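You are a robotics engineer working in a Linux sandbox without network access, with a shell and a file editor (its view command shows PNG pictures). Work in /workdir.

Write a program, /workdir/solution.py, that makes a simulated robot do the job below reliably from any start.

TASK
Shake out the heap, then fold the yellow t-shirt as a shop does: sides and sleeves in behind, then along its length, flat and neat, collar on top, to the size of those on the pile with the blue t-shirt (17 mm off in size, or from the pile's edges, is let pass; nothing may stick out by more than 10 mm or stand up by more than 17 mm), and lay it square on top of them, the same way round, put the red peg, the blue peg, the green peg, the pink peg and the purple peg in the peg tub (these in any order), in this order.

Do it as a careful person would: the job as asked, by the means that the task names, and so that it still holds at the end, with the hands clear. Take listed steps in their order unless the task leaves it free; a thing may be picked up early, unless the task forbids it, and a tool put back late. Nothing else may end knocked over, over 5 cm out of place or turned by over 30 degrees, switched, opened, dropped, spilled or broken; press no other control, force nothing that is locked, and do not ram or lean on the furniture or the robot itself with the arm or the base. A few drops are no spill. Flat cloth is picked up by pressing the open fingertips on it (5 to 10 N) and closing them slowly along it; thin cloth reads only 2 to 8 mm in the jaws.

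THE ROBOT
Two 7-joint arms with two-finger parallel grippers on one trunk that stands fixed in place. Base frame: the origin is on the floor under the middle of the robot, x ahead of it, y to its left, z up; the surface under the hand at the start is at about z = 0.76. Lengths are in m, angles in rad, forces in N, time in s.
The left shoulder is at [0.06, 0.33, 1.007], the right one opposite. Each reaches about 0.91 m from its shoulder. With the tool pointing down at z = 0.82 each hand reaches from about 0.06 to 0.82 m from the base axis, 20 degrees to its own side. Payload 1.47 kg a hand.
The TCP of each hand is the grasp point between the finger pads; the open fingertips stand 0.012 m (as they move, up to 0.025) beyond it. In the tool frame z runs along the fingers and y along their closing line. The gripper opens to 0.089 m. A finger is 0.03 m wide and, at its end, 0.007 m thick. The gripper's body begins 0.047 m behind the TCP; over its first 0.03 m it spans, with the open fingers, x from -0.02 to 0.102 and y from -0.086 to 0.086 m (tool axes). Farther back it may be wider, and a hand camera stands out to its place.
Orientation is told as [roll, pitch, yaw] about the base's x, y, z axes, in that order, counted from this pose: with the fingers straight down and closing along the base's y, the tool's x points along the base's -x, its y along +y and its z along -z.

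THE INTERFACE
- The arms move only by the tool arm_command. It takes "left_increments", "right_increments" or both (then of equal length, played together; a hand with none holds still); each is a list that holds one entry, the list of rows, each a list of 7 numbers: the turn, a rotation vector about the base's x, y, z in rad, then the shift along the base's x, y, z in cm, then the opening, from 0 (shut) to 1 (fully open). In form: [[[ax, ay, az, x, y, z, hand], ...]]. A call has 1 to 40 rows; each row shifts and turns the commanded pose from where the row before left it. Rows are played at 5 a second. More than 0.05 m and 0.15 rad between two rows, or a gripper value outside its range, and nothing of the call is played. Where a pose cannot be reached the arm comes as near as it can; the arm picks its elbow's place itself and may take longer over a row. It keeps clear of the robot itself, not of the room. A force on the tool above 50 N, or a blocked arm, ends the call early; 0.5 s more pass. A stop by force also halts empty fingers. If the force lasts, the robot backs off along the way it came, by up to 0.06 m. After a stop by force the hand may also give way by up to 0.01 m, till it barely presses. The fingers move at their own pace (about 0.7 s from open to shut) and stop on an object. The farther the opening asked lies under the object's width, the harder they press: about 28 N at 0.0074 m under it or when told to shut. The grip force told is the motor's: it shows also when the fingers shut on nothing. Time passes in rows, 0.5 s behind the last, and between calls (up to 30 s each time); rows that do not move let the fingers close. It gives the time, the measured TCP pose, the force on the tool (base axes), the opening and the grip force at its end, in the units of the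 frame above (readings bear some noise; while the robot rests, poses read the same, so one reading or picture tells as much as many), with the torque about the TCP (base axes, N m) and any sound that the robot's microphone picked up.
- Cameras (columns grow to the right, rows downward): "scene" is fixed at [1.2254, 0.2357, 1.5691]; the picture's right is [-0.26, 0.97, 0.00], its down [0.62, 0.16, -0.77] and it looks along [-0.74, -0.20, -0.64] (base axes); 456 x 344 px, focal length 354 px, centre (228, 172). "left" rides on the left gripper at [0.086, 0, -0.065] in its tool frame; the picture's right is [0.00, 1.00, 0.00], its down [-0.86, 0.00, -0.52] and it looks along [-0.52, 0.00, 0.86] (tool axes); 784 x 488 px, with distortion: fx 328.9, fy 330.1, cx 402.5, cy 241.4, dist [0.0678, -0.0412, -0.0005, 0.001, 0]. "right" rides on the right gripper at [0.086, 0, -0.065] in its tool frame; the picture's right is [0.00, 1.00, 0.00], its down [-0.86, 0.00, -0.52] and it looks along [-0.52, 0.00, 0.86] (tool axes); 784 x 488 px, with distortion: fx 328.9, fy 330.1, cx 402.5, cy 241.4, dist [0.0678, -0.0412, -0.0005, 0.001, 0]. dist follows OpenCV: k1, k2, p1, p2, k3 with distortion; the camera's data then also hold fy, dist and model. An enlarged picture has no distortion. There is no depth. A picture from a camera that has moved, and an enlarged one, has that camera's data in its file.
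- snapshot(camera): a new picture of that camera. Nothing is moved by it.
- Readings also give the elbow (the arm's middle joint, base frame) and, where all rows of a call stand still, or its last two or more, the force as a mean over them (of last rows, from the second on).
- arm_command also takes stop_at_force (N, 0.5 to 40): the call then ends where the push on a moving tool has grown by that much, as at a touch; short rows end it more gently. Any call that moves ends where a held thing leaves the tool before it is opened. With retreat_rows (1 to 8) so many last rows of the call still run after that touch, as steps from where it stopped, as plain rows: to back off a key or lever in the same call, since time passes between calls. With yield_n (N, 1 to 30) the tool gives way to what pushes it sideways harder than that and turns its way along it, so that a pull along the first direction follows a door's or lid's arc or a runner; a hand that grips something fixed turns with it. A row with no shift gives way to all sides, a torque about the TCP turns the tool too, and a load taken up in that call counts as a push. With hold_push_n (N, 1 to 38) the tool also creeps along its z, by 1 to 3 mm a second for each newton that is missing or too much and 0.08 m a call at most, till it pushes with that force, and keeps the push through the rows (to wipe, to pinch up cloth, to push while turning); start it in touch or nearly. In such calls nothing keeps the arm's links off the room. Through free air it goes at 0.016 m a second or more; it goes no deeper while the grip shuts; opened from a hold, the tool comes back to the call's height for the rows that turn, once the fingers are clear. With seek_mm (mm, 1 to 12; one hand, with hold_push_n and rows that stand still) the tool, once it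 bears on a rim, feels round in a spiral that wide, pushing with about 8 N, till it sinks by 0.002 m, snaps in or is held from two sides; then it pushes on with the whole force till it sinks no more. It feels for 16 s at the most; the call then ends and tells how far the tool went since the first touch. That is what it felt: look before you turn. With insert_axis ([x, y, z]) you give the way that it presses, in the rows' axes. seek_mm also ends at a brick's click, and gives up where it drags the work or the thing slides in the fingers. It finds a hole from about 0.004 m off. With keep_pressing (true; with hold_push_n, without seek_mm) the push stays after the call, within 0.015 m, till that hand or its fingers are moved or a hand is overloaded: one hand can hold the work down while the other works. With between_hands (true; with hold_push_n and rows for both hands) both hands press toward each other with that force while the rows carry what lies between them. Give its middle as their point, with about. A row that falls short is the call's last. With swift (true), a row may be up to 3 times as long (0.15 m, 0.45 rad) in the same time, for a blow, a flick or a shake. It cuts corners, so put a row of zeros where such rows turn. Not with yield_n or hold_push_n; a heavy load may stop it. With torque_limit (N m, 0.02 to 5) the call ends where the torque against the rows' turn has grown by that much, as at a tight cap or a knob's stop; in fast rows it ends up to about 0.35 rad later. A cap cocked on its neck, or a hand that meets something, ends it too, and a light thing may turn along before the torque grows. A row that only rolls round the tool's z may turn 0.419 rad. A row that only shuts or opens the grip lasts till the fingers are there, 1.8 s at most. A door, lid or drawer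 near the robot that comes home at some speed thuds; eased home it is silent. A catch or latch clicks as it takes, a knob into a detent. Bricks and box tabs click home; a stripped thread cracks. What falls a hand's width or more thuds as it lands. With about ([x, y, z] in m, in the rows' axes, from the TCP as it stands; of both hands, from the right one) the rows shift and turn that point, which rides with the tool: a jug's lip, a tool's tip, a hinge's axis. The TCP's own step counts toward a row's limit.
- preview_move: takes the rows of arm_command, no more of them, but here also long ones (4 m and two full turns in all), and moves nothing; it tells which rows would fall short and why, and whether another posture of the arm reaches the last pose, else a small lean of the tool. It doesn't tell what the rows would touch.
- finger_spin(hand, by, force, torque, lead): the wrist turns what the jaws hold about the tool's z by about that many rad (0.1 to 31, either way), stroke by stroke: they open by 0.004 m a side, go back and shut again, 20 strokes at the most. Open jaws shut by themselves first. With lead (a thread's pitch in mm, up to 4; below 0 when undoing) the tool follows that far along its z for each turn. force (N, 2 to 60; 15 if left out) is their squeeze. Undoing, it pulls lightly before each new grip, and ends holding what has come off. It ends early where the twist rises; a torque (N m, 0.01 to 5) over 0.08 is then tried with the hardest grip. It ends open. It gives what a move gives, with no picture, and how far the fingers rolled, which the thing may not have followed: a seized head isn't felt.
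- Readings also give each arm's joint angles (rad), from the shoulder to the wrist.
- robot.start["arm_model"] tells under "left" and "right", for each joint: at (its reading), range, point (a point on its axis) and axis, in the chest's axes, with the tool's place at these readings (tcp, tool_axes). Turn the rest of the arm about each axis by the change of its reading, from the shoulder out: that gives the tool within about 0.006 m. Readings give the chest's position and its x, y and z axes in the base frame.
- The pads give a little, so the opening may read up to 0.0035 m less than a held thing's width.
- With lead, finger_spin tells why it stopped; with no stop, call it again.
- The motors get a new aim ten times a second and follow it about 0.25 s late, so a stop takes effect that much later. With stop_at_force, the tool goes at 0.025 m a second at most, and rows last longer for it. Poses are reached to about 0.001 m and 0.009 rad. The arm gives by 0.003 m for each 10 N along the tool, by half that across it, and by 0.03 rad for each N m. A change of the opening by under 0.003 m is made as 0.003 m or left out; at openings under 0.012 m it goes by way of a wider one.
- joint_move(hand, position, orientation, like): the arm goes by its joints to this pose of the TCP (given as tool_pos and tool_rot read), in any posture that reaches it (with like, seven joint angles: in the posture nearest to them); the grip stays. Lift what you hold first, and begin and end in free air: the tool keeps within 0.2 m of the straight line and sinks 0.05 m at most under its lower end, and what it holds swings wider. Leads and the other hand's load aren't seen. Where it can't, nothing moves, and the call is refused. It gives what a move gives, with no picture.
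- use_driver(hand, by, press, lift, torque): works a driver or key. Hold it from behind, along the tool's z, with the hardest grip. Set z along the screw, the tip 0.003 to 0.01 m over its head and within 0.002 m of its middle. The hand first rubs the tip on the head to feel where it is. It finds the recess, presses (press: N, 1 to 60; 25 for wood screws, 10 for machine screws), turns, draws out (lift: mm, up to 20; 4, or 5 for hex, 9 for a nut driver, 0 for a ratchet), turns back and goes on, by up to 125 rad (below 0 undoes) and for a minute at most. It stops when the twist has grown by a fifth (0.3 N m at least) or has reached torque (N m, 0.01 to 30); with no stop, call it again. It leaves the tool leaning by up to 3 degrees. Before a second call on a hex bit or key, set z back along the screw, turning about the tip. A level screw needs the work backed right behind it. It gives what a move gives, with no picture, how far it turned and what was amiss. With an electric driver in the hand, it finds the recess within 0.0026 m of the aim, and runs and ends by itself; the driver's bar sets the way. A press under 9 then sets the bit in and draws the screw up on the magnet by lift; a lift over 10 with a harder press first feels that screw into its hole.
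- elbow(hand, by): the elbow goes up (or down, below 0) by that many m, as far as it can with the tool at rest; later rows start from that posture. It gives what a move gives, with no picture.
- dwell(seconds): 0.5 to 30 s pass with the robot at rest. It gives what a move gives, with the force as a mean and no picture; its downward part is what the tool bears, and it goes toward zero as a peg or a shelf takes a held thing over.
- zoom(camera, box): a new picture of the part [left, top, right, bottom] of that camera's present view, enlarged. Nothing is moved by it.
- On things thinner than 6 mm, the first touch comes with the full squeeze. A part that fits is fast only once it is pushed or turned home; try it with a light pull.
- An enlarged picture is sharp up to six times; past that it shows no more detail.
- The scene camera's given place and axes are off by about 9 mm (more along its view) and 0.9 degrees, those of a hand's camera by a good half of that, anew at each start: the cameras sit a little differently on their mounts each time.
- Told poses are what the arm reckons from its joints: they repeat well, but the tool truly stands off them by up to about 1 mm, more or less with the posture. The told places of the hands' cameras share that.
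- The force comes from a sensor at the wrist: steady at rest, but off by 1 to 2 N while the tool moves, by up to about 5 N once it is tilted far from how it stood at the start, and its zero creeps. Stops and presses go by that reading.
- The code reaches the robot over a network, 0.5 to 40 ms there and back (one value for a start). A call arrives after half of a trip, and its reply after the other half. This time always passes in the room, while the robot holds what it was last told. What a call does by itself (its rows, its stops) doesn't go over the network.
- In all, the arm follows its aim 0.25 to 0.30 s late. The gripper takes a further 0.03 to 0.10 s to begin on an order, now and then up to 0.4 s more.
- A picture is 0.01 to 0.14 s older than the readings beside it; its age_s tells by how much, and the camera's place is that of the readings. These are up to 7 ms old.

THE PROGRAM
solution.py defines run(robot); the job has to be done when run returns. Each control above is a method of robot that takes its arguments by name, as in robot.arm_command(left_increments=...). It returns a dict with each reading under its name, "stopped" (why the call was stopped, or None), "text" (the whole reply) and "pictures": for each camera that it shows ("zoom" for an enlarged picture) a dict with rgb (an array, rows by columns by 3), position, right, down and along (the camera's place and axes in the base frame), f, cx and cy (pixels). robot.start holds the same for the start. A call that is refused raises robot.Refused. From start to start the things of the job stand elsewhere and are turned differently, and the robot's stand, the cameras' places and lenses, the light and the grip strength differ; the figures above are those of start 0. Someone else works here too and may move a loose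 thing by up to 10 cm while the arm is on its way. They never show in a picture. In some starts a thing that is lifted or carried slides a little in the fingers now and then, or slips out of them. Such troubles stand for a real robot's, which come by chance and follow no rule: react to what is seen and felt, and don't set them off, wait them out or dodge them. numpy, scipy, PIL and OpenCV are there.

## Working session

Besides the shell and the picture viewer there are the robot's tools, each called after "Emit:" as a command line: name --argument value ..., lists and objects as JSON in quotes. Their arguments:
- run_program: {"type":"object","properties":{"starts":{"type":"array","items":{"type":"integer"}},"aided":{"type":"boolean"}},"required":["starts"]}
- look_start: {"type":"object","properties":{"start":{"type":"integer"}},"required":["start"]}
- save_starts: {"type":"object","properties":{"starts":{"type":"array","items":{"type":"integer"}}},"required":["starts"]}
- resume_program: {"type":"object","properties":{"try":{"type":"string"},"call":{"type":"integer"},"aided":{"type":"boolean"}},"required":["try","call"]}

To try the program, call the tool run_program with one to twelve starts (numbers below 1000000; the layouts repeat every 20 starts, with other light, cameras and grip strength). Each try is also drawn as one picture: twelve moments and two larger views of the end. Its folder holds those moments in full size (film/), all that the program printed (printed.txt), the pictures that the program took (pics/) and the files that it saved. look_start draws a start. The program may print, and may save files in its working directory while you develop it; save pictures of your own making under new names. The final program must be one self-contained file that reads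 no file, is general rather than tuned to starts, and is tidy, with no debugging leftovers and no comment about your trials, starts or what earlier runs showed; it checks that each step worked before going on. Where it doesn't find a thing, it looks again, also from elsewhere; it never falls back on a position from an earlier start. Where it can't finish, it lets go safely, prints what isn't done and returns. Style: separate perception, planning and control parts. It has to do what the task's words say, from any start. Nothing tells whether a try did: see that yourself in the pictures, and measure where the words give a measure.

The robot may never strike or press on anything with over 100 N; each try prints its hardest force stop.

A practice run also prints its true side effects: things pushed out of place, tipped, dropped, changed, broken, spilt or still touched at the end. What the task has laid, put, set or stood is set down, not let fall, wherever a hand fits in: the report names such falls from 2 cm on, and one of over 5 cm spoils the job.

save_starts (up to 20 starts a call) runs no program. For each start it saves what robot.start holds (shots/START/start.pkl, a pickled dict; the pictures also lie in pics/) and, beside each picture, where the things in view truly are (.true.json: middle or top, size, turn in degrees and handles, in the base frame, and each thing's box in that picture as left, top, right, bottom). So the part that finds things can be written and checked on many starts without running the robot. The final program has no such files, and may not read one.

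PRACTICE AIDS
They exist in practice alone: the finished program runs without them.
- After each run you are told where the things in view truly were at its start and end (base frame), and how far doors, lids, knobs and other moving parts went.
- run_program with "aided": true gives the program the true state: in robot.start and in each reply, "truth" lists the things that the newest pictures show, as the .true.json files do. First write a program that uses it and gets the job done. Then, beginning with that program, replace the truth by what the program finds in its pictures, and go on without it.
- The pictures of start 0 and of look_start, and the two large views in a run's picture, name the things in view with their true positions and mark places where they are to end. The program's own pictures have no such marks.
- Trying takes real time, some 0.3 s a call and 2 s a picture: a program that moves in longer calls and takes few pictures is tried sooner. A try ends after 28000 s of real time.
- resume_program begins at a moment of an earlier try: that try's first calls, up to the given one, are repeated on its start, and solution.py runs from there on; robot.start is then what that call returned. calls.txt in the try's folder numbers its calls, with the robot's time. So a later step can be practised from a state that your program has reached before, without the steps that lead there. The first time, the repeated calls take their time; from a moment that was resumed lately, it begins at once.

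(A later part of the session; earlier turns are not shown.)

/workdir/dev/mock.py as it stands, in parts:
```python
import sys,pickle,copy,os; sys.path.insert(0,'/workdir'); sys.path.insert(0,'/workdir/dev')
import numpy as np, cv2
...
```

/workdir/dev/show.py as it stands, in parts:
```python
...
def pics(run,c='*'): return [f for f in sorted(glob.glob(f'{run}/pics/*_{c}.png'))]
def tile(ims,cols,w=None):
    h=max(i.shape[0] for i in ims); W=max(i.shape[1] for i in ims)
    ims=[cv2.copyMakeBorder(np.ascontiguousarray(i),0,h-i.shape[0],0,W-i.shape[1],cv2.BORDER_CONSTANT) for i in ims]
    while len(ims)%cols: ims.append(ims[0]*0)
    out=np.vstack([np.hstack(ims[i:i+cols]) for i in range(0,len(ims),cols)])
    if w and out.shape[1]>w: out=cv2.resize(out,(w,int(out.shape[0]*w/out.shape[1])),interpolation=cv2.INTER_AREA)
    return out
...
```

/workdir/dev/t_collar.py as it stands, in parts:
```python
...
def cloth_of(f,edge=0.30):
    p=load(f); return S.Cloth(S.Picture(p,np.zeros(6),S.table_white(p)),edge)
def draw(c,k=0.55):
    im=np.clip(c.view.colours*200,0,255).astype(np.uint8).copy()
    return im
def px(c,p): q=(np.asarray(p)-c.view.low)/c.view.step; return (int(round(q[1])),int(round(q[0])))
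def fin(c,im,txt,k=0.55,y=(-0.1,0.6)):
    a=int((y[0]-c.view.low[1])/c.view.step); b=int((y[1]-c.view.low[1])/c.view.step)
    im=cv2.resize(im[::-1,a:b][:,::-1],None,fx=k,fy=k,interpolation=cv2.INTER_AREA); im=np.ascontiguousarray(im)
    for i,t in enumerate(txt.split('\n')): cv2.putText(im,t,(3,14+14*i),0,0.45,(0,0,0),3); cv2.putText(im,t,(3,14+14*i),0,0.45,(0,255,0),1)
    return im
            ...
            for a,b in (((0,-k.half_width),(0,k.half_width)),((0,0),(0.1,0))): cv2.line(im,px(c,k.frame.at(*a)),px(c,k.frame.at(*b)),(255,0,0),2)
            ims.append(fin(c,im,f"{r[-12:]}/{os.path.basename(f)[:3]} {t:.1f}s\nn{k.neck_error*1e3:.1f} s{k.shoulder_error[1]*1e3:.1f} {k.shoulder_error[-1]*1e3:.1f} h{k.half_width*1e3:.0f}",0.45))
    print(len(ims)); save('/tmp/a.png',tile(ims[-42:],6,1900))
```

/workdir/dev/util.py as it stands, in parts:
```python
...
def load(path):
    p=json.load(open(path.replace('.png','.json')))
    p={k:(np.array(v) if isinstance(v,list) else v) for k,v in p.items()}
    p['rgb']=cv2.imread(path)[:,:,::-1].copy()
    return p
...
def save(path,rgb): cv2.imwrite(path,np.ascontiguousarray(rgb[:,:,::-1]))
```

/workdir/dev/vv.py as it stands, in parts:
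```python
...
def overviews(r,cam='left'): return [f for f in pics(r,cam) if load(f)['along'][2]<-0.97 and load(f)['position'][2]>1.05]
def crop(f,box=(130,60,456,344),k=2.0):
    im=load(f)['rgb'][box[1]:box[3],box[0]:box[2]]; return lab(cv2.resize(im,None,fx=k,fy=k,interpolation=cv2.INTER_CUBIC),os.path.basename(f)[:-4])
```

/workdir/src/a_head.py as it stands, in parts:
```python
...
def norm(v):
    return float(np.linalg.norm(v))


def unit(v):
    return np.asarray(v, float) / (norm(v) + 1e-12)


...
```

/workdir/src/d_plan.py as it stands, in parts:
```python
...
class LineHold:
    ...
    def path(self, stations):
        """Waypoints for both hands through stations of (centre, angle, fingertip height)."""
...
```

View /workdir/start0/pics/000_scene.png

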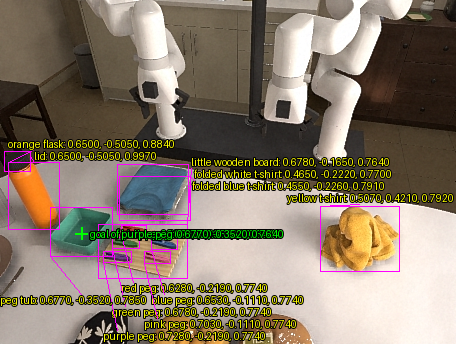

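```bash
cd /workdir; rm -f /tmp/a.png; python3 dev/t_collar.py; for r in runs/014*; do echo $r; grep -v "   \. \|   T " $r/notes.txt | cut -c1-200; done
```

```text
/workdir/runs/005_start0/pics/073_left.png the yellow t-shirt is not in view
/workdir/runs/005_start0/pics/089_left.png the yellow t-shirt is not in view
/workdir/runs/005_start0/pics/093_left.png the yellow t-shirt is not in view
35
runs/014_start100
#6 [7s r14]    ! left hand out of reach, approached as far as the arm can: row 1
#8 [8s r17]    ! right hand out of reach, approached as far as the arm can: row 1
#12 [11s r26]    ! right hand out of reach, approached as far as the arm can: row 1
#15 [14s r37] edge 0.3 mount [-0.0037  0.0054  0.0113 -0.001   0.0119  0.0059] [ 0.0006  0.0031  0.0104 -0.0019 -0.0024  0.0095] white [199. 191. 184.] [180. 174. 168.]
#17 [18s r44] ROUND 0 tip [0.457 0.538] area 0.0288
#29 [45s r268] low end [0.4108 0.234  0.954 ] from holder [-0.0514 -0.0112 -0.4731] miss -0.0061
#31 [47s r284] 
#32 [49s r298] length 0.4486 0.004 0.0025
#38 [65s r440]    ! right hand out of reach, approached as far as the arm can: row 1
#40 [65s r444] ROUND 1 tip [ 0.715 -0.027] area 0.0975
#52 [98s r666] low end [0.4588 0.1995 0.9579] from holder [-0.0025 -0.0467 -0.4707] miss 0.0002
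#54 [100s r683] 
#55 [106s r732] length 0.4461 0.0047 0.0043
runs/014_start101
#6 [6s r14]    ! left hand out of reach, approached as far as the arm can: row 1
#8 [8s r17]    ! right hand out of reach, approached as far as the arm can: row 1
#14 [13s r35] edge 0.302 mount [-0.0016 -0.0038 -0.002   0.0016  0.001  -0.001 ] [ 0.0081  0.0013  0.0063 -0.0068  0.0091 -0.0074] white [186. 174. 165.] [184. 171. 162.]
#16 [17s r41] ROUND 0 tip [0.444 0.537] area 0.0292
#28 [44s r278] low end [0.4914 0.2096 1.0217] from holder [ 0.0274 -0.0353 -0.4056] miss -0.0025
#30 [46s r297] 
#31 [51s r336] length 0.3808 0.0068 0.0036
#38 [65s r487] ROUND 1 tip [0.703 0.015] area 0.0502
#50 [93s r745] low end [0.5101 0.2668 0.9851] from holder [ 0.0466  0.0209 -0.443 ] miss -0.0007
#52 [95s r764] 
#53 [97s r782] length 0.4186 0.006 0.0036
runs/014_start102
#6 [7s r15]    ! left hand out of reach, approached as far as the arm can: row 1
#8 [8s r18]    ! right hand out of reach, approached as far as the arm can: row 1
#12 [11s r27]    ! right hand out of reach, approached as far as the arm can: row 1
#15 [14s r35] edge 0.3 mount [ 0.0017 -0.0004 -0.0087  0.003   0.0082  0.0078] [-0.0023 -0.0067  0.0084 -0.0029  0.002   0.0017] white [179. 176. 176.] [142. 132. 127.]
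#17 [18s r42] ROUND 0 tip [0.58  0.323] area 0.0294
#29 [44s r280] low end [0.5053 0.2629 1.0039] from holder [ 0.0434  0.0179 -0.4244] miss 0.0008
#31 [47s r301] 
#32 [49s r326] length 0.3997 0.0064 0.0032
#39 [63s r466] ROUND 1 tip [0.752 0.028] area 0.0511
#51 [91s r698] low end [0.4848 0.2833 0.9698] from holder [ 0.0231  0.0383 -0.4591] miss 0.0
#53 [93s r718] 
#54 [96s r737] length 0.4344 0.0071 0.0032
runs/014_start103
#6 [6s r13]    ! left hand out of reach, approached as far as the arm can: row 1
#8 [8s r16]    ! right hand out of reach, approached as far as the arm can: row 1
#12 [11s r25]    ! right hand out of reach, approached as far as the arm can: row 1
#15 [14s r35] edge 0.302 mount [ 0.0011  0.0003 -0.0015 -0.001  -0.0044 -0.0024] [-0.0003 -0.0002  0.0016 -0.0006 -0.0027  0.0029] white [191. 180. 178.] [174. 160. 157.]
#17 [19s r43]    ! right hand out of reach, approached as far as the arm can: row 1
#18 [19s r44] ROUND 0 tip [0.444 0.537] area 0.0293
#30 [46s r303] low end [0.4927 0.2115 1.0207] from holder [ 0.0289 -0.0339 -0.4071] miss -0.0009
#32 [48s r321] 
#33 [50s r340] length 0.3836 0.0063 0.0028
#40 [66s r517] ROUND 1 tip [0.764 0.013] area 0.0516
#52 [95s r722] low end [0.5024 0.2769 0.9669] from holder [ 0.0388  0.0311 -0.4616] miss 0.0071
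#54 [97s r740] 
#55 [99s r752] TROUBLE the right hand missed the low end
runs/014_start110
#6 [7s r13]    ! left hand out of reach, approached as far as the arm can: row 1
#8 [8s r17]    ! right hand out of reach, approached as far as the arm can: row 1
#12 [12s r26]    ! right hand out of reach, approached as far as the arm can: row 1
#16 [15s r34]    ! right hand out of reach, approached as far as the arm can: row 1
#16 [15s r37] edge 0.3 mount [-0.0015  0.0019  0.0029 -0.008   0.0059  0.0027] [-0.0042  0.0021  0.001  -0.0039  0.0129  0.0098] white [164. 150. 143.] [160. 146. 138.]
#18 [21s r44]    ! right hand out of reach, approached as far as the arm can: row 1
#19 [21s r46] ROUND 0 tip [0.443 0.537] area 0.0297
#31 [51s r312] low end [0.4859 0.2094 1.0215] from holder [ 0.0246 -0.0366 -0.4068] miss -0.0
#33 [53s r330] 
#34 [55s r348] length 0.3826 0.0064 0.0024
#41 [72s r506] ROUND 1 tip [0.761 0.021] area 0.0897
#53 [97s r671] low end [0.5084 0.2293 0.9761] from holder [ 0.0476 -0.0169 -0.4514] miss -0.0036
#55 [99s r689] 
#56 [105s r730] length 0.4274 0.0044 0.0036
runs/014_start113
#6 [6s r13]    ! left hand out of reach, approached as far as the arm can: row 1
#8 [8s r16]    ! right hand out of reach, approached as far as the arm can: row 1
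#14 [13s r32] edge 0.3 mount [ 0.0067 -0.003   0.0107 -0.0056  0.0025 -0.0051] [-0.0031  0.0026  0.0049  0.003  -0.0093 -0.0039] white [169. 162. 155.] [177. 165. 156.]
#16 [17s r39] ROUND 0 tip [0.444 0.539] area 0.03
#28 [43s r306] low end [0.4846 0.2133 1.0148] from holder [ 0.0228 -0.0321 -0.414 ] miss -0.0007
#30 [45s r330] 
#31 [48s r352] length 0.3882 0.0064 0.0024
#38 [62s r495] ROUND 1 tip [0.767 0.013] area 0.0919
#50 [86s r656] low end [0.5    0.267  0.9643] from holder [ 0.0391  0.0211 -0.4629] miss -0.0008
#51 [88s r668]    ! right hand out of reach, approached as far as the arm can: row 6 (row 6: joint 1 at its end (1 is at the shoulder); short by 0.029 m and 0.0 rad)
#52 [89s r673]    ! right hand out of reach, approached as far as the arm can: row 1
#53 [90s r678]    ! right hand out of reach, approached as far as the arm can: row 1 (row 1: joint 1 at its end (1 is at the shoulder); short by 0.029 m and 0.0 rad)
#54 [91s r682]    ! right hand out of reach, approached as far as the arm can: row 1
#54 [91s r682] TROUBLE the right hand fell short of its goal
#59 [104s r789]    ! right hand out of reach, approached as far as the arm can: row 1
runs/014_start114
#6 [6s r15]    ! left hand out of reach, approached as far as the arm can: row 1
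#8 [8s r18]    ! right hand out of reach, approached as far as the arm can: row 1
#12 [11s r27]    ! right hand out of reach, approached as far as the arm can: row 1
#15 [14s r36] edge 0.202 mount [-0.      0.0014  0.0082  0.0068 -0.001   0.0056] [-0.0025 -0.0027  0.0021 -0.0007  0.0127  0.0014] white [150. 138. 126.] [150. 139. 125.]
#17 [18s r42] ROUND 0 tip [0.476 0.322] area 0.0288
#29 [44s r265] low end [0.402  0.2471 1.0079] from holder [ 0.0384  0.002  -0.4199] miss 0.0027
#31 [46s r284] 
#32 [51s r333] length 0.3945 0.0065 0.0041
#39 [65s r467] ROUND 1 tip [0.632 0.028] area 0.0512
#51 [93s r708] low end [0.4243 0.2827 0.9794] from holder [ 0.0603  0.0383 -0.4484] miss -0.0009
#53 [95s r728] 
#54 [101s r779] length 0.4272 0.0071 0.0048
runs/014_start117
#6 [7s r14]    ! left hand out of reach, approached as far as the arm can: row 1
#8 [8s r17]    ! right hand out of reach, approached as far as the arm can: row 1
#12 [12s r26]    ! right hand out of reach, approached as far as the arm can: row 1
#15 [16s r33]    ! left hand out of reach, approached as far as the arm can: row 1
#16 [16s r38] edge 0.302 mount [ 0.0004  0.0013 -0.0054 -0.0017 -0.0044 -0.0067] [-0.0038 -0.0003 -0.0026  0.0079 -0.0029 -0.0037] white [239. 215. 196.] [209. 195. 185.]
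#18 [20s r45] ROUND 0 tip [0.442 0.535] area 0.0289
#30 [47s r290] low end [0.4806 0.2117 1.0216] from holder [ 0.0168 -0.0344 -0.4071] miss -0.0005
#32 [49s r309] 
#33 [52s r326] length 0.3817 0.0073 0.0033
#40 [67s r488] ROUND 1 tip [0.728 0.027] area 0.0531
#52 [89s r666] low end [0.5282 0.2713 1.0036] from holder [ 0.064   0.0257 -0.4244] miss -0.0031
#54 [92s r690] 
#55 [94s r710] length 0.4027 0.0076 0.0036
```

View /tmp/a.png

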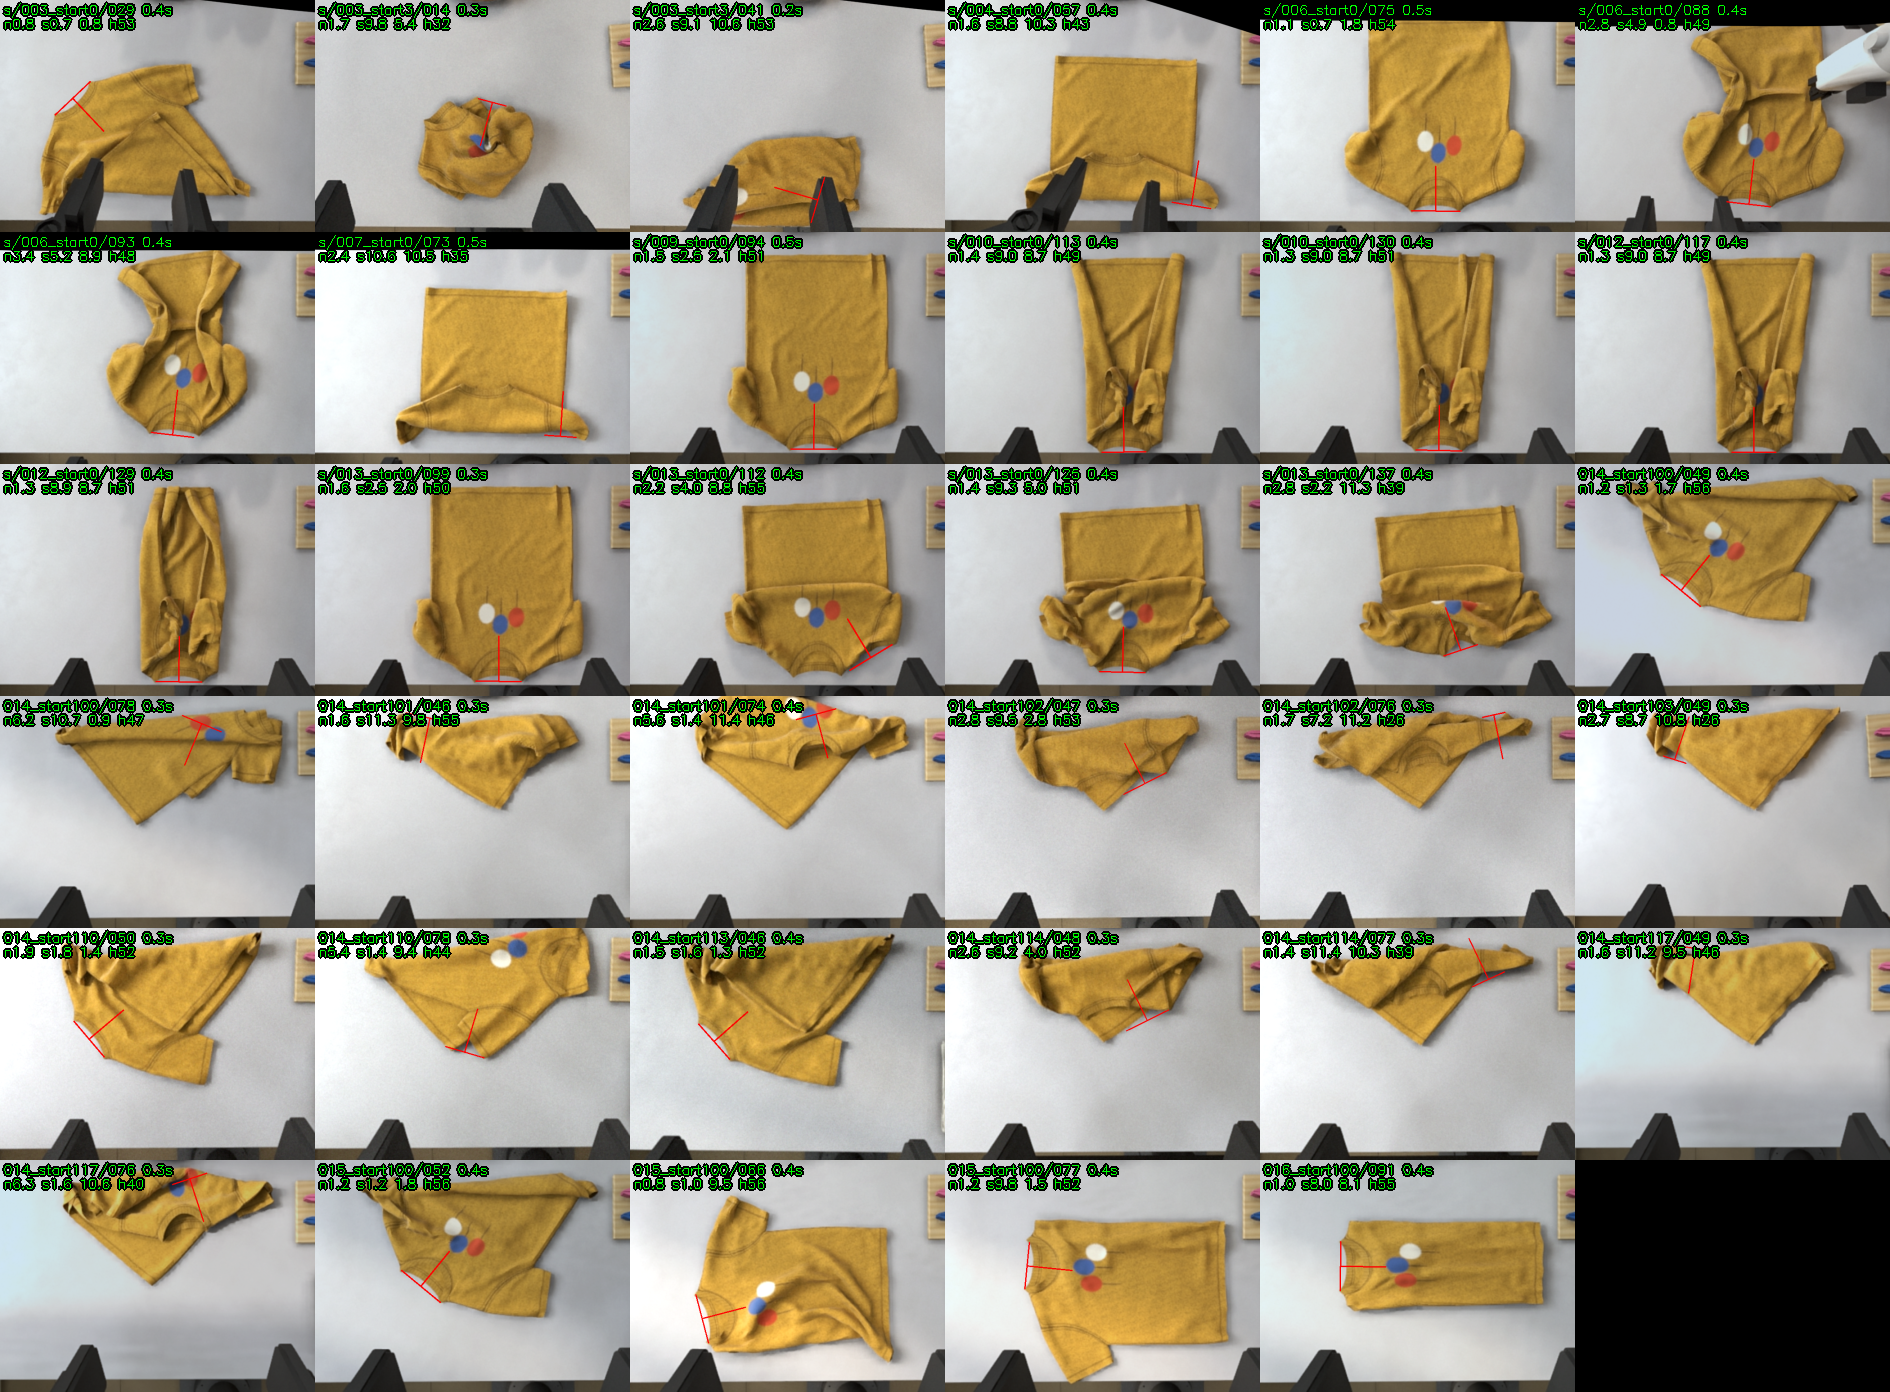

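```bash
cd /workdir; cat > /tmp/t1.py <<'E'
import sys; sys.path.insert(0,'/workdir'); sys.path.insert(0,'/workdir/dev')
from t_collar import *
ims=[]
for r in sorted(glob.glob('/workdir/runs/014*')):
    for f in overviews(r)[2:]:
        try: c=cloth_of(f,0.2 if '114' in r else 0.3)
        except Exception as e: continue
        if c.area<0.04: continue
        im=draw(c)
        poly=cv2.approxPolyDP((c.outline*1000).astype(np.float32),6,True)[:,0]/1000
        grey=c.view.colours[...,:2].sum(-1)
        for a,b in zip(poly,np.roll(poly,-1,0)):
            L=S.norm(b-a)
            cv2.circle(im,px(c,a),3,(255,0,0),-1)
            if L<0.08: continue
            d=S.unit(b-a); u=(c.view.x-a[0])*d[0]+(c.view.y-a[1])*d[1]; v=(c.view.x-a[0])*-d[1]+(c.view.y-a[1])*d[0]
            sel=(u>0.025)&(u<L-0.01)&(abs(v)<0.04)&c.mask
            bins=np.round(c.depth[sel]*1000).astype(int); prof=np.array([np.median(grey[sel][bins==k]) for k in range(3,30)])
            prof=prof/np.median(prof); dip=[(prof[i-4]+prof[i+4])/2-prof[i] for i in range(4,len(prof)-4)]
            k=int(np.argmax(dip)); m=px(c,(a+b)/2)
            t=f'{L*100:.0f}:{dip[k]*100:.0f}@{k+7}'
            ims_t=(m,t); im=np.ascontiguousarray(im[::-1,::-1]); H,W=im.shape[:2]
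            cv2.putText(im,t,(W-m[0]-40,H-m[1]),0,0.6,(0,0,255),2); im=np.ascontiguousarray(im[::-1,::-1])
        ims.append(fin(c,im,f"{r[-12:]}/{os.path.basename(f)[:3]}",0.68)[:260])
save('/tmp/a.png',tile(ims,4,1900))
E
rm -f /tmp/a.png; python3 /tmp/t1.py; python3 - <<'E'
import json
for l in open('/workdir/runs/015_start100/truth.jsonl'):
    d=json.loads(l)
    print(d['n'],d['cam'],[ (t.get('lies_open'),t.get('top_z')) for t in d['truth'] if t['name'].startswith('yellow')])
for t in json.load(open('/workdir/shots/0/pics/000_scene.true.json')): print(t)
E
```

```text
1 left [(0.65, 0.788)]
7 scene [(0.17, 1.167)]
11 left [(0.73, 0.788)]
12 scene [(0.73, 0.788)]
16 scene [(0.13, 1.122)]
20 left [(0.77, 0.784)]
21 scene [(0.77, 0.784)]
time_s
things
numpy/_core/fromnumeric.py:3860: RuntimeWarning: Mean of empty slice.
  return _methods._mean(a, axis=axis, dtype=dtype,
numpy/_core/_methods.py:144: RuntimeWarning: invalid value encountered in divide
  ret = ret.dtype.type(ret / rcount)
```

View /tmp/a.png

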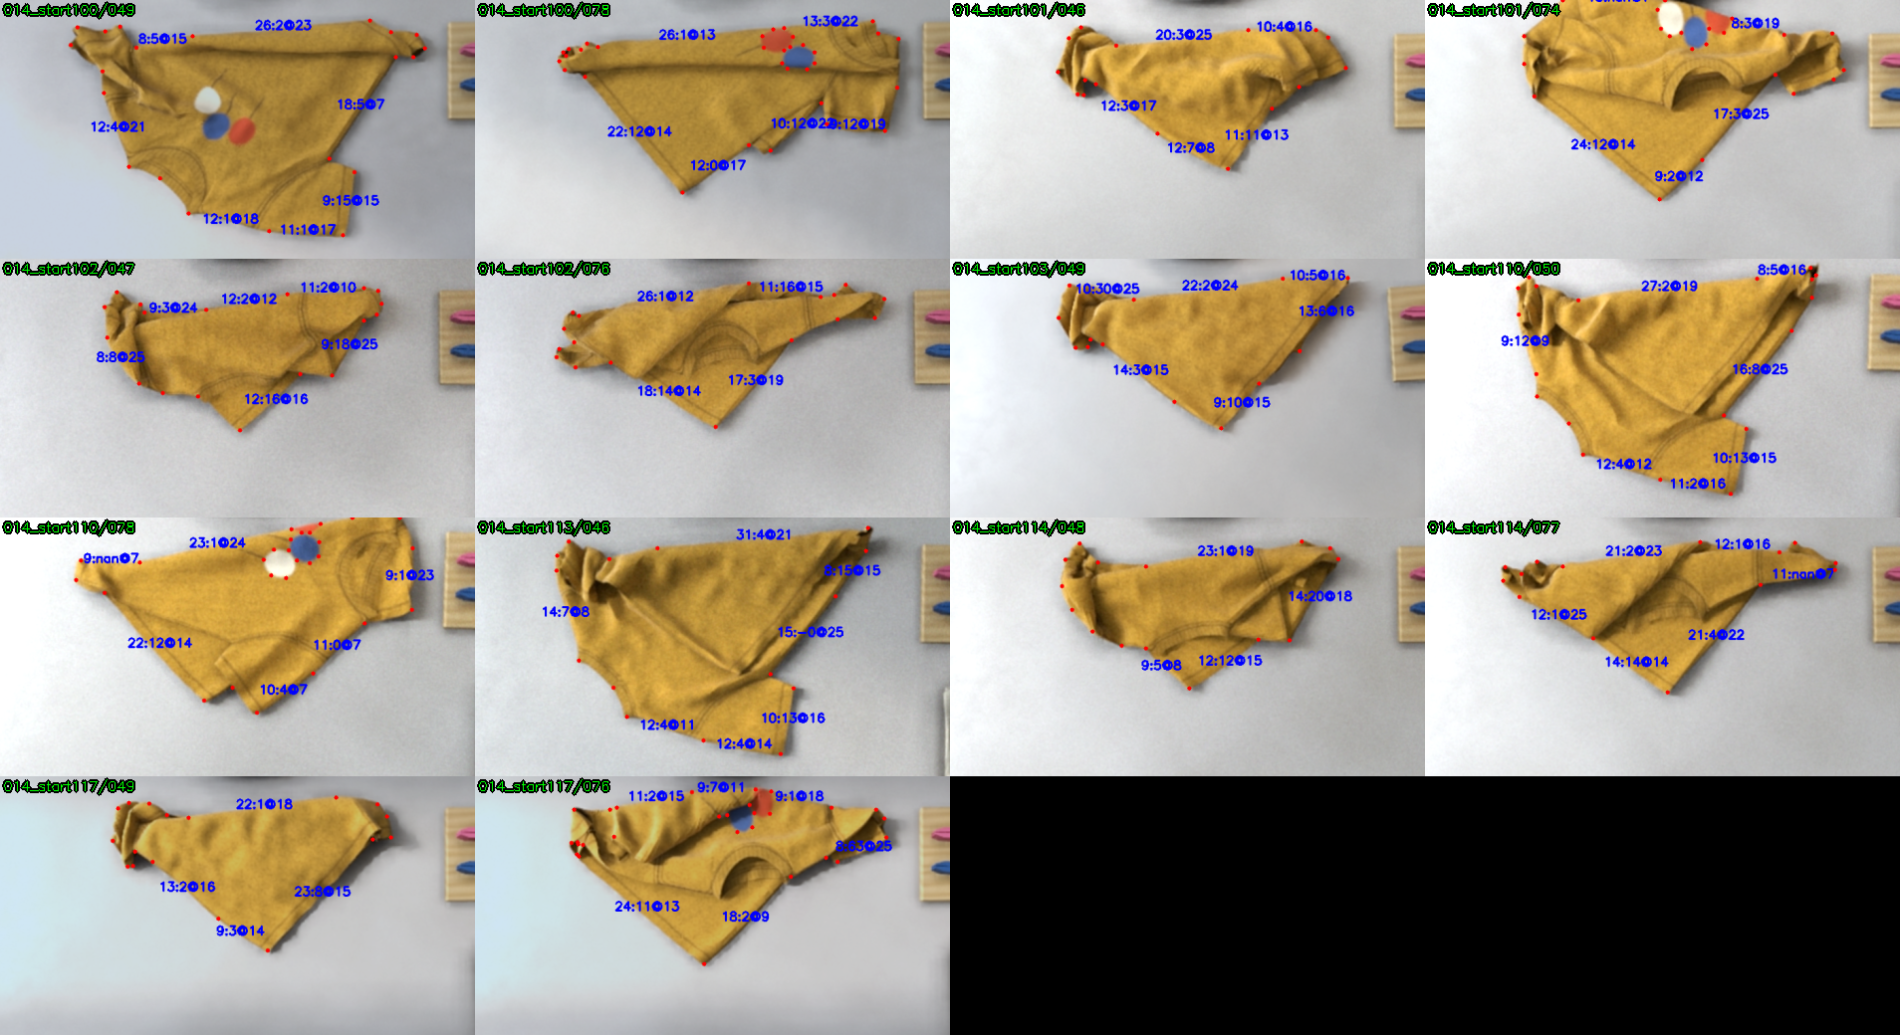

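```bash
cd /workdir; cat > /tmp/t2.py <<'E'
import sys; sys.path.insert(0,'/workdir'); sys.path.insert(0,'/workdir/dev')
from t_collar import *
ims=[]
for r in ['014_start100','014_start113','014_start117']:
    f=overviews('/workdir/runs/'+r,'right')[1]
    ims.append(top(f,(0.30,0.80,-0.56,-0.04,0.0009),0.79))
a=tile(ims,3)
b=tile([crop(f) for f in pics('/workdir/runs/015_start100','scene')[-4:]]+[crop(f) for f in pics('/workdir/runs/016_start100','scene')[-3:-1]],3,a.shape[1])
save('/tmp/a.png',np.vstack([a,b[:,:a.shape[1]]]))
E
rm -f /tmp/a.png; python3 /tmp/t2.py; python3 - <<'E'
import json
for t in json.load(open('/workdir/shots/0/pics/000_scene.true.json'))['things']: print(t)
E
```

```text
{'name': 'yellow t-shirt', 'centre': [0.507, 0.421, 0.792], 'corners': [[0.408, 0.466, 0.762], [0.578, 0.322, 0.763], [0.608, 0.371, 0.764], [0.459, 0.538, 0.768]], 'top_z': 0.871, 'own_corners': [[0.586, 0.425, 0.761], [0.514, 0.417, 0.761], [0.457, 0.519, 0.761], [0.562, 0.344, 0.761]], 'lies_open': 0.2, 'neck': [0.422, 0.444, 0.765], 'box': [320, 206, 399, 271]}
{'name': 'red peg', 'centre': [0.628, -0.219, 0.774], 'size': [0.074, 0.017, 0.012], 'yaw': 93.0, 'tilt': 0, 'foot_top_z': [0.768, 0.78], 'box': [121, 225, 146, 234]}
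{'name': 'peg tub', 'top': [0.677, -0.352, 0.764], 'size': [0.114, 0.114], 'yaw': -91.0}
{'name': 'blue peg', 'centre': [0.653, -0.111, 0.774], 'size': [0.074, 0.017, 0.012], 'yaw': 86.0, 'tilt': 0, 'foot_top_z': [0.768, 0.78], 'box': [151, 237, 177, 249]}
{'name': 'green peg', 'centre': [0.678, -0.219, 0.774], 'size': [0.074, 0.017, 0.012], 'yaw': 92.0, 'tilt': 0, 'foot_top_z': [0.768, 0.78], 'box': [112, 237, 139, 248]}
{'name': 'pink peg', 'centre': [0.703, -0.111, 0.774], 'size': [0.074, 0.017, 0.012], 'yaw': 88.0, 'tilt': 0, 'foot_top_z': [0.768, 0.78], 'box': [144, 251, 170, 263]}
{'name': 'purple peg', 'centre': [0.728, -0.219, 0.774], 'size': [0.074, 0.017, 0.012], 'yaw': 94.0, 'tilt': 0, 'foot_top_z': [0.768, 0.78], 'box': [103, 251, 131, 262]}
{'name': 'folded blue t-shirt', 'centre': [0.455, -0.226, 0.791], 'size': [0.189, 0.229, 0.021], 'yaw': -89.0, 'tilt': 0, 'foot_top_z': [0.781, 0.802], 'box': [117, 164, 188, 214]}
{'name': 'folded white t-shirt', 'centre': [0.465, -0.222, 0.77], 'size': [0.189, 0.229, 0.021], 'yaw': -91.0, 'tilt': 0, 'foot_top_z': [0.758, 0.782], 'box': [119, 176, 190, 220]}
{'name': 'little wooden board', 'centre': [0.678, -0.165, 0.764], 'size': [0.14, 0.21, 0.008], 'yaw': 0.0, 'tilt': 0, 'foot_top_z': [0.76, 0.768], 'box': [98, 224, 187, 278]}
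{'name': 'lid', 'centre': [0.65, -0.505, 0.997], 'size': [0.054, 0.054, 0.028], 'yaw': 90.0, 'tilt': 0, 'foot_top_z': [0.983, 1.011], 'box': [4, 151, 30, 171]}
{'name': 'peg tub', 'centre': [0.677, -0.352, 0.785], 'size': [0.13, 0.13, 0.05], 'yaw': -91.0, 'tilt': 0, 'foot_top_z': [0.76, 0.81], 'box': [50, 207, 112, 256]}
{'name': 'orange flask', 'centre': [0.65, -0.505, 0.884], 'size': [0.07, 0.07, 0.248], 'yaw': 90.0, 'tilt': 0, 'foot_top_z': [0.76, 1.008], 'box': [8, 162, 59, 229]}
```

View /tmp/a.png

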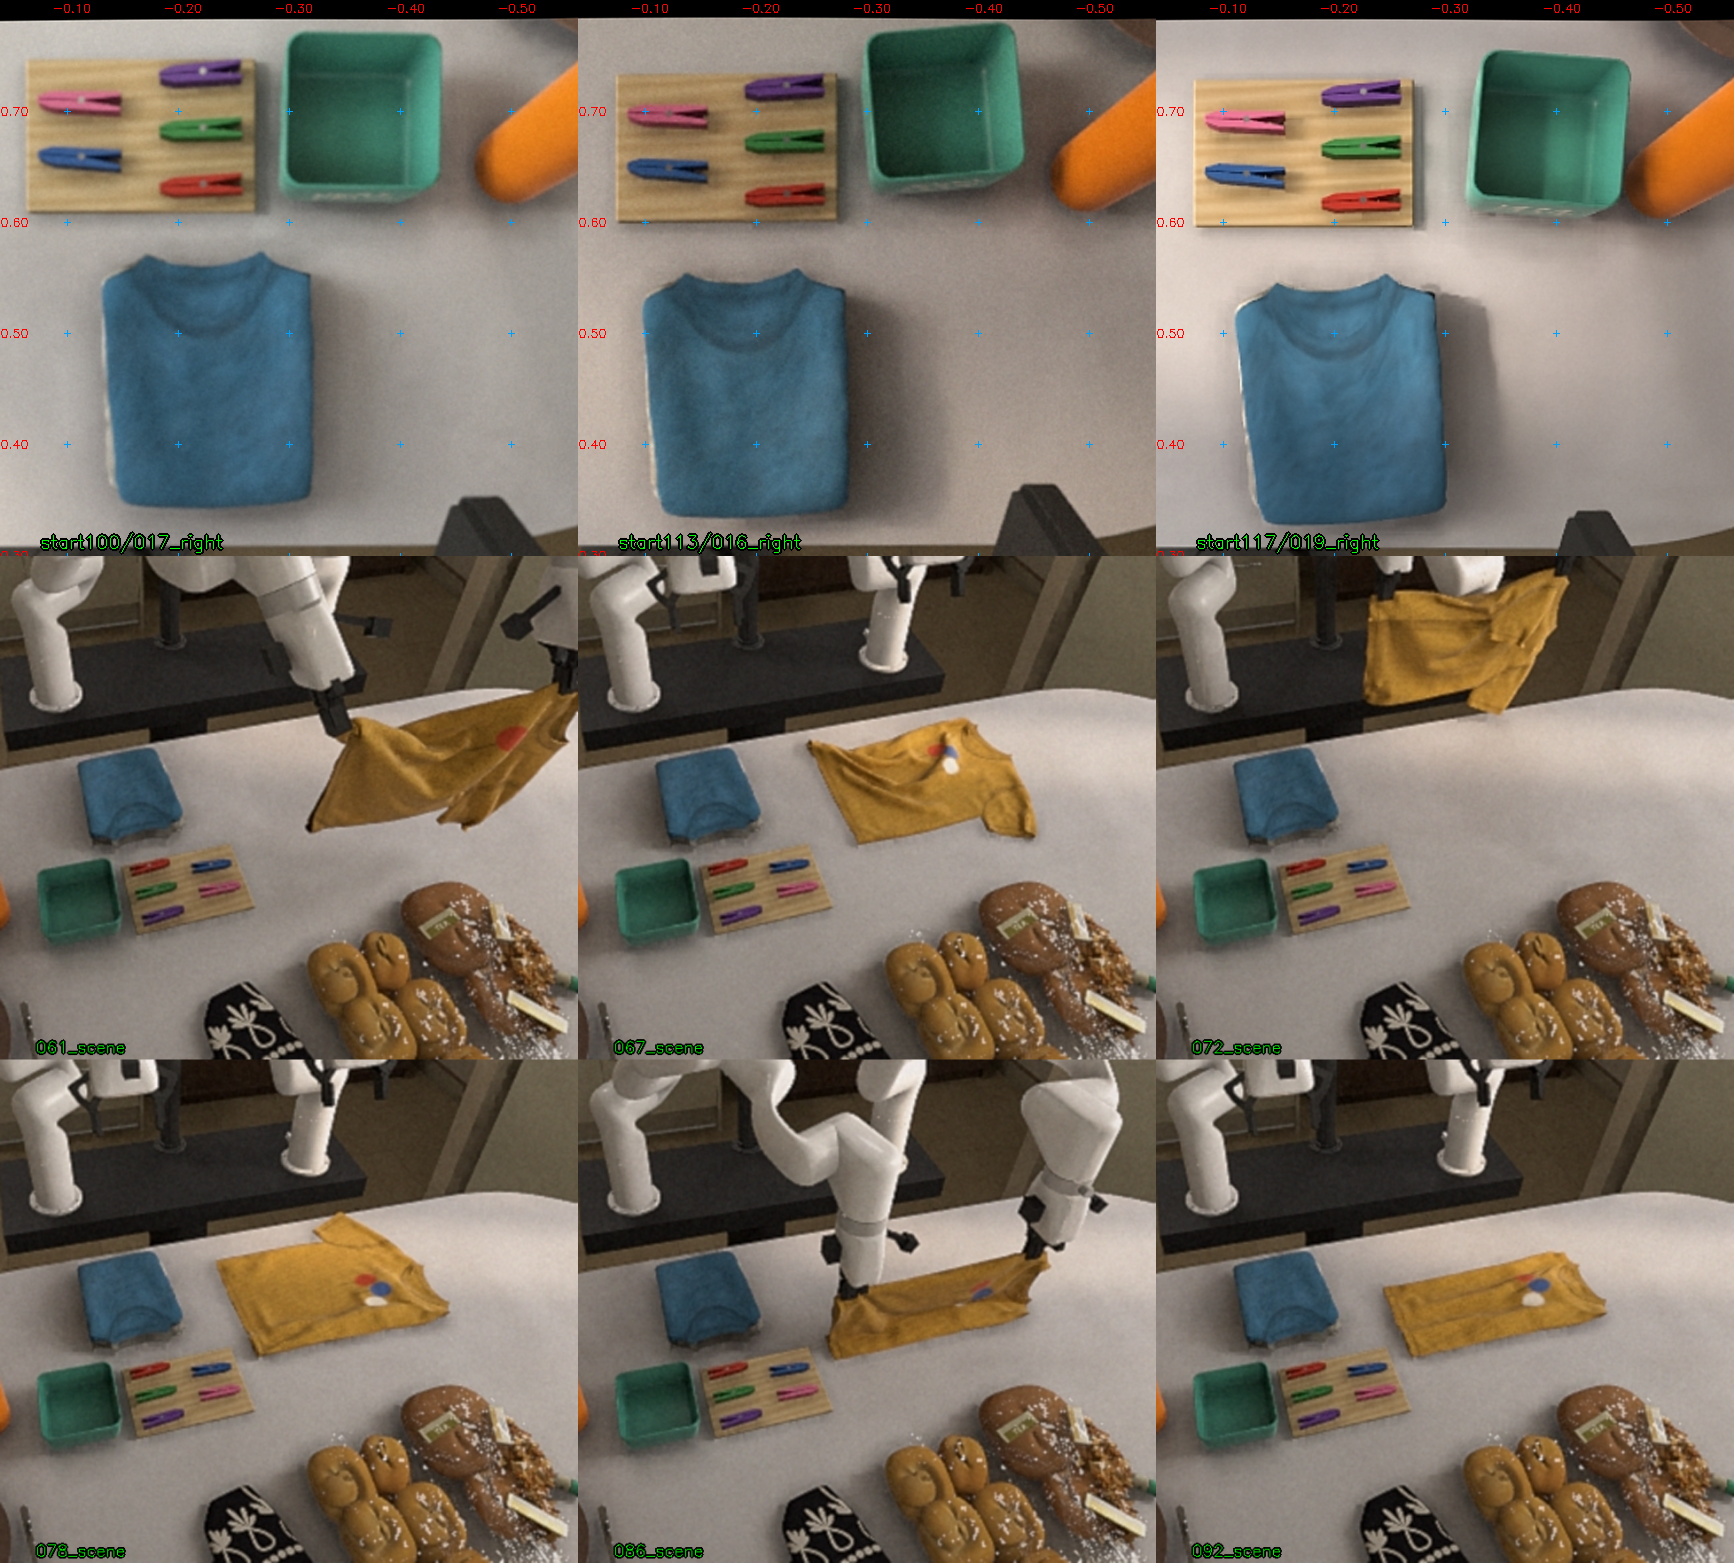

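```bash
cd /workdir; grep "^#4[0-9] \|^#5[0-4] " runs/014_start113/notes.txt | grep -v "   T " | cut -c1-260; python3 - <<'E'
import pickle
s=pickle.load(open('/workdir/shots/0/start.pkl','rb'))
for h in ('left','right'): print([j['range'] for j in s['arm_model'][h]['joints']] if 'joints' in s['arm_model'][h] else s['arm_model'][h])
print({k:(v if k!='rgb' else v.shape) for k,v in s['pictures']['scene'].items()})
E
grep "^#5[0-5] " runs/014_start103/notes.txt | grep -v "   T " | cut -c1-260
```

```text
#40 [65s r500]    . arm l [ 430  190 1160] g88.8 F[0.3, 0.0, 0.1] q[ 0.2 -0.7  0.2  2.3 -0.1  1.   0.4] r [ 520 -163 1154] g88.4 F[-3.1, -1.0, 0.8] q[ 0.7 -0.4 -0.2  2.7  0.3 -0.6 -0.3]
#41 [69s r510]    . arm l [751  33 792] g49.6 F[0.3, 0.0, 0.2] q[ 0.3  1.1  0.2  0.9 -0.3  1.   0.1] r [ 520 -163 1154] g88.4 F[-2.8, -1.2, 0.7] q[ 0.7 -0.4 -0.2  2.7  0.3 -0.6 -0.3]
#42 [74s r557]    . arm l [755  33 790] g4.0 F[0.4, 1.2, 7.5] q[ 0.3  1.1  0.2  0.9 -0.3  1.   0.1] r [ 520 -163 1154] g88.4 F[-3.0, -1.1, 0.7] q[ 0.7 -0.4 -0.2  2.7  0.3 -0.6 -0.3]
#43 [78s r592]    . arm l [ 438  249 1113] g4.0 F[0.3, 0.4, -0.2] q[ 0.  -0.6  0.1  2.3  0.1  1.1 -0.1] r [ 324   74 1114] g88.4 F[-1.8, -1.4, 0.0] q[ 1.1 -0.3 -0.1  2.8  0.1 -0.7 -0.1]
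#44 [82s r622]    . arm l [ 439  250 1439] g4.0 F[0.7, 0.2, -0.4] q[ 0.  -0.7  0.1  1.8  0.1  0.9 -0.1] r [ 422   39 1114] g88.4 F[-1.3, -1.1, 0.0] q[ 2.3 -0.5 -1.9  2.1 -1.7 -0.8  0.8]
#47 [84s r637]    . arm l [ 439  250 1439] g4.0 F[0.6, 0.4, -0.3] q[ 0.  -0.7  0.1  1.8  0.1  0.9 -0.1] r [436  37 930] g88.4 F[-1.2, -1.4, 0.3] q[ 2.5 -1.  -2.2  2.3 -1.5 -0.7  0. ]
#49 [86s r654]    . arm l [ 439  251 1439] g4.0 F[0.5, 0.4, -0.1] q[ 0.  -0.7  0.1  1.8  0.1  0.9 -0.1] r [340  74 929] g88.4 F[-1.9, -1.4, -0.1] q[ 3.1 -1.  -2.   2.7  0.  -1.5 -0.8]
#50 [86s r656] low end [0.5    0.267  0.9643] from holder [ 0.0391  0.0211 -0.4629] miss -0.0008
#51 [88s r668]    . arm l [ 439  250 1439] g4.0 F[0.6, 0.3, -0.1] q[ 0.  -0.7  0.1  1.8  0.1  0.9 -0.1] r [449 191 986] g88.4 F[-2.2, -1.3, 0.3] q[ 3.1 -1.6 -1.6  2.2  0.  -1.1 -1.6]
#51 [88s r668]    ! right hand out of reach, approached as far as the arm can: row 6 (row 6: joint 1 at its end (1 is at the shoulder); short by 0.029 m and 0.0 rad)
#52 [89s r673]    . elb l [ 439  250 1439] g4.0 F[0.6, 0.3, -0.2] q[ 0.  -0.7  0.1  1.8  0.1  0.9 -0.1] r [449 191 986] g88.4 F[-2.4, -1.3, 0.4] q[ 3.1 -1.6 -1.6  2.2  0.  -1.1 -1.6]
#52 [89s r673]    ! right hand out of reach, approached as far as the arm can: row 1
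#53 [90s r678]    . arm l [ 439  250 1439] g4.0 F[0.7, 0.4, -0.2] q[ 0.  -0.7  0.1  1.8  0.1  0.9 -0.1] r [450 192 986] g88.4 F[-2.3, -1.4, 0.3] q[ 3.1 -1.6 -1.6  2.2  0.  -1.1 -1.6]
#53 [90s r678]    ! right hand out of reach, approached as far as the arm can: row 1 (row 1: joint 1 at its end (1 is at the shoulder); short by 0.029 m and 0.0 rad)
#54 [91s r682]    . elb l [ 439  250 1439] g4.0 F[0.7, 0.2, -0.1] q[ 0.  -0.7  0.1  1.8  0.1  0.9 -0.1] r [450 192 986] g88.4 F[-2.3, -1.4, 0.4] q[ 3.1 -1.6 -1.6  2.2  0.  -1.1 -1.6]
#54 [91s r682]    ! right hand out of reach, approached as far as the arm can: row 1
#54 [91s r682] TROUBLE the right hand fell short of its goal
{'at': [0.6915, -0.2693, -0.25115, 2.08445, -0.06824, 1.31929, -2.67576], 'range': [[-3.05433, 3.05433], [-2.02458, 2.05949], [-3.05433, 3.05433], [-0.05236, 3.15905], [-3.05433, 3.05433], [-1.65806, 3.10669], [-3.05433, 3.05433]], 'point': [[0.06, 0.33, 0.0], [0.06, 0.33, 0.0], [-0.0001, 0.3797, 0.2824], [0.046, 0.3585, 0.296], [0.3619, 0.2055, 0.2855], [0.3619, 0.2055, 0.2855], [0.4298, 0.1713, 0.1885]], 'axis': [[0.0, 0.0, -1.0], [0.6377, 0.7703, 0.0], [0.205, -0.1697, -0.964], [0.4332, 0.8989, -0.0661], [-0.8651, 0.4353, 0.2491], [0.4494, 0.8933, -0.0001], [0.0003, -0.0001, 1.0]], 'slides': [False, False, False, False, False, False, False], 'tcp': [0.4297, 0.1714, 0.0387], 'tool_axes': [[-1.0, 0.0003, 0.0003], [0.0003, 1.0, 0.0001], [-0.0003, 0.0001, -1.0]]}
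{'at': [1.47044, -0.44611, -0.86499, 2.04029, -0.34296, 1.41092, -2.43107], 'range': [[-3.05433, 3.05433], [-2.02458, 2.05949], [-3.05433, 3.05433], [-0.05236, 3.15905], [-3.05433, 3.05433], [-1.65806, 3.10669], [-3.05433, 3.05433]], 'point': [[0.06, -0.33, 0.0], [0.06, -0.33, 0.0], [0.0473, -0.4558, 0.2643], [0.0902, -0.4292, 0.279], [0.3717, -0.22, 0.2969], [0.3717, -0.22, 0.2969], [0.4294, -0.1705, 0.1999]], 'axis': [[0.0, 0.0, 1.0], [-0.995, 0.1002, 0.0], [-0.0432, -0.4292, 0.9022], [-0.5767, 0.7481, 0.3283], [0.7471, 0.6455, -0.1586], [-0.6543, 0.7563, -0.0039], [0.003, -0.0025, -1.0]], 'slides': [False, False, False, False, False, False, False], 'tcp': [0.4299, -0.1709, 0.0501], 'tool_axes': [[-1.0, -0.0028, -0.003], [-0.0028, 1.0, -0.0026], [0.003, -0.0025, -1.0]]}
{'position': array([1.2254, 0.2357, 1.5691]), 'right': array([-0.2564,  0.9666,  0.    ]), 'down': array([ 0.6206,  0.1646, -0.7667]), 'along': array([-0.741 , -0.1966, -0.6421]), 'f': 353.5, 'cx': 228.0, 'cy': 172.0, 'age_s': 0.097, 'rgb': (344, 456, 3)}
#51 [95s r720]    . arm l [ 442  250 1440] g5.3 F[0.0, -0.2, -0.5] q[ 0.  -0.7  0.1  1.8  0.1  0.9 -0.1] r [343  73 962] g88.9 F[-0.3, -0.5, 0.6] q[ 0.6  0.3  0.4  2.8  0.  -1.3 -0.1]
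#52 [95s r722] low end [0.5024 0.2769 0.9669] from holder [ 0.0388  0.0311 -0.4616] miss 0.0071
#53 [97s r737]    . arm l [ 442  250 1440] g5.3 F[0.4, 0.2, -0.6] q[ 0.  -0.7  0.1  1.8  0.1  0.9 -0.1] r [502 277 988] g88.9 F[-0.2, -0.5, 0.7] q[ 0.7  0.9  0.3  1.7 -0.  -1.  -0.2]
#54 [97s r740] 
#55 [99s r752]    . arm l [ 442  250 1440] g5.3 F[0.2, 0.0, -0.5] q[ 0.  -0.7  0.1  1.8  0.1  0.9 -0.1] r [502 277 989] g0.0 F[0.0, -0.4, 0.5] q[ 0.7  0.9  0.3  1.7 -0.  -1.  -0.2]
#55 [99s r752] TROUBLE the right hand missed the low end
```

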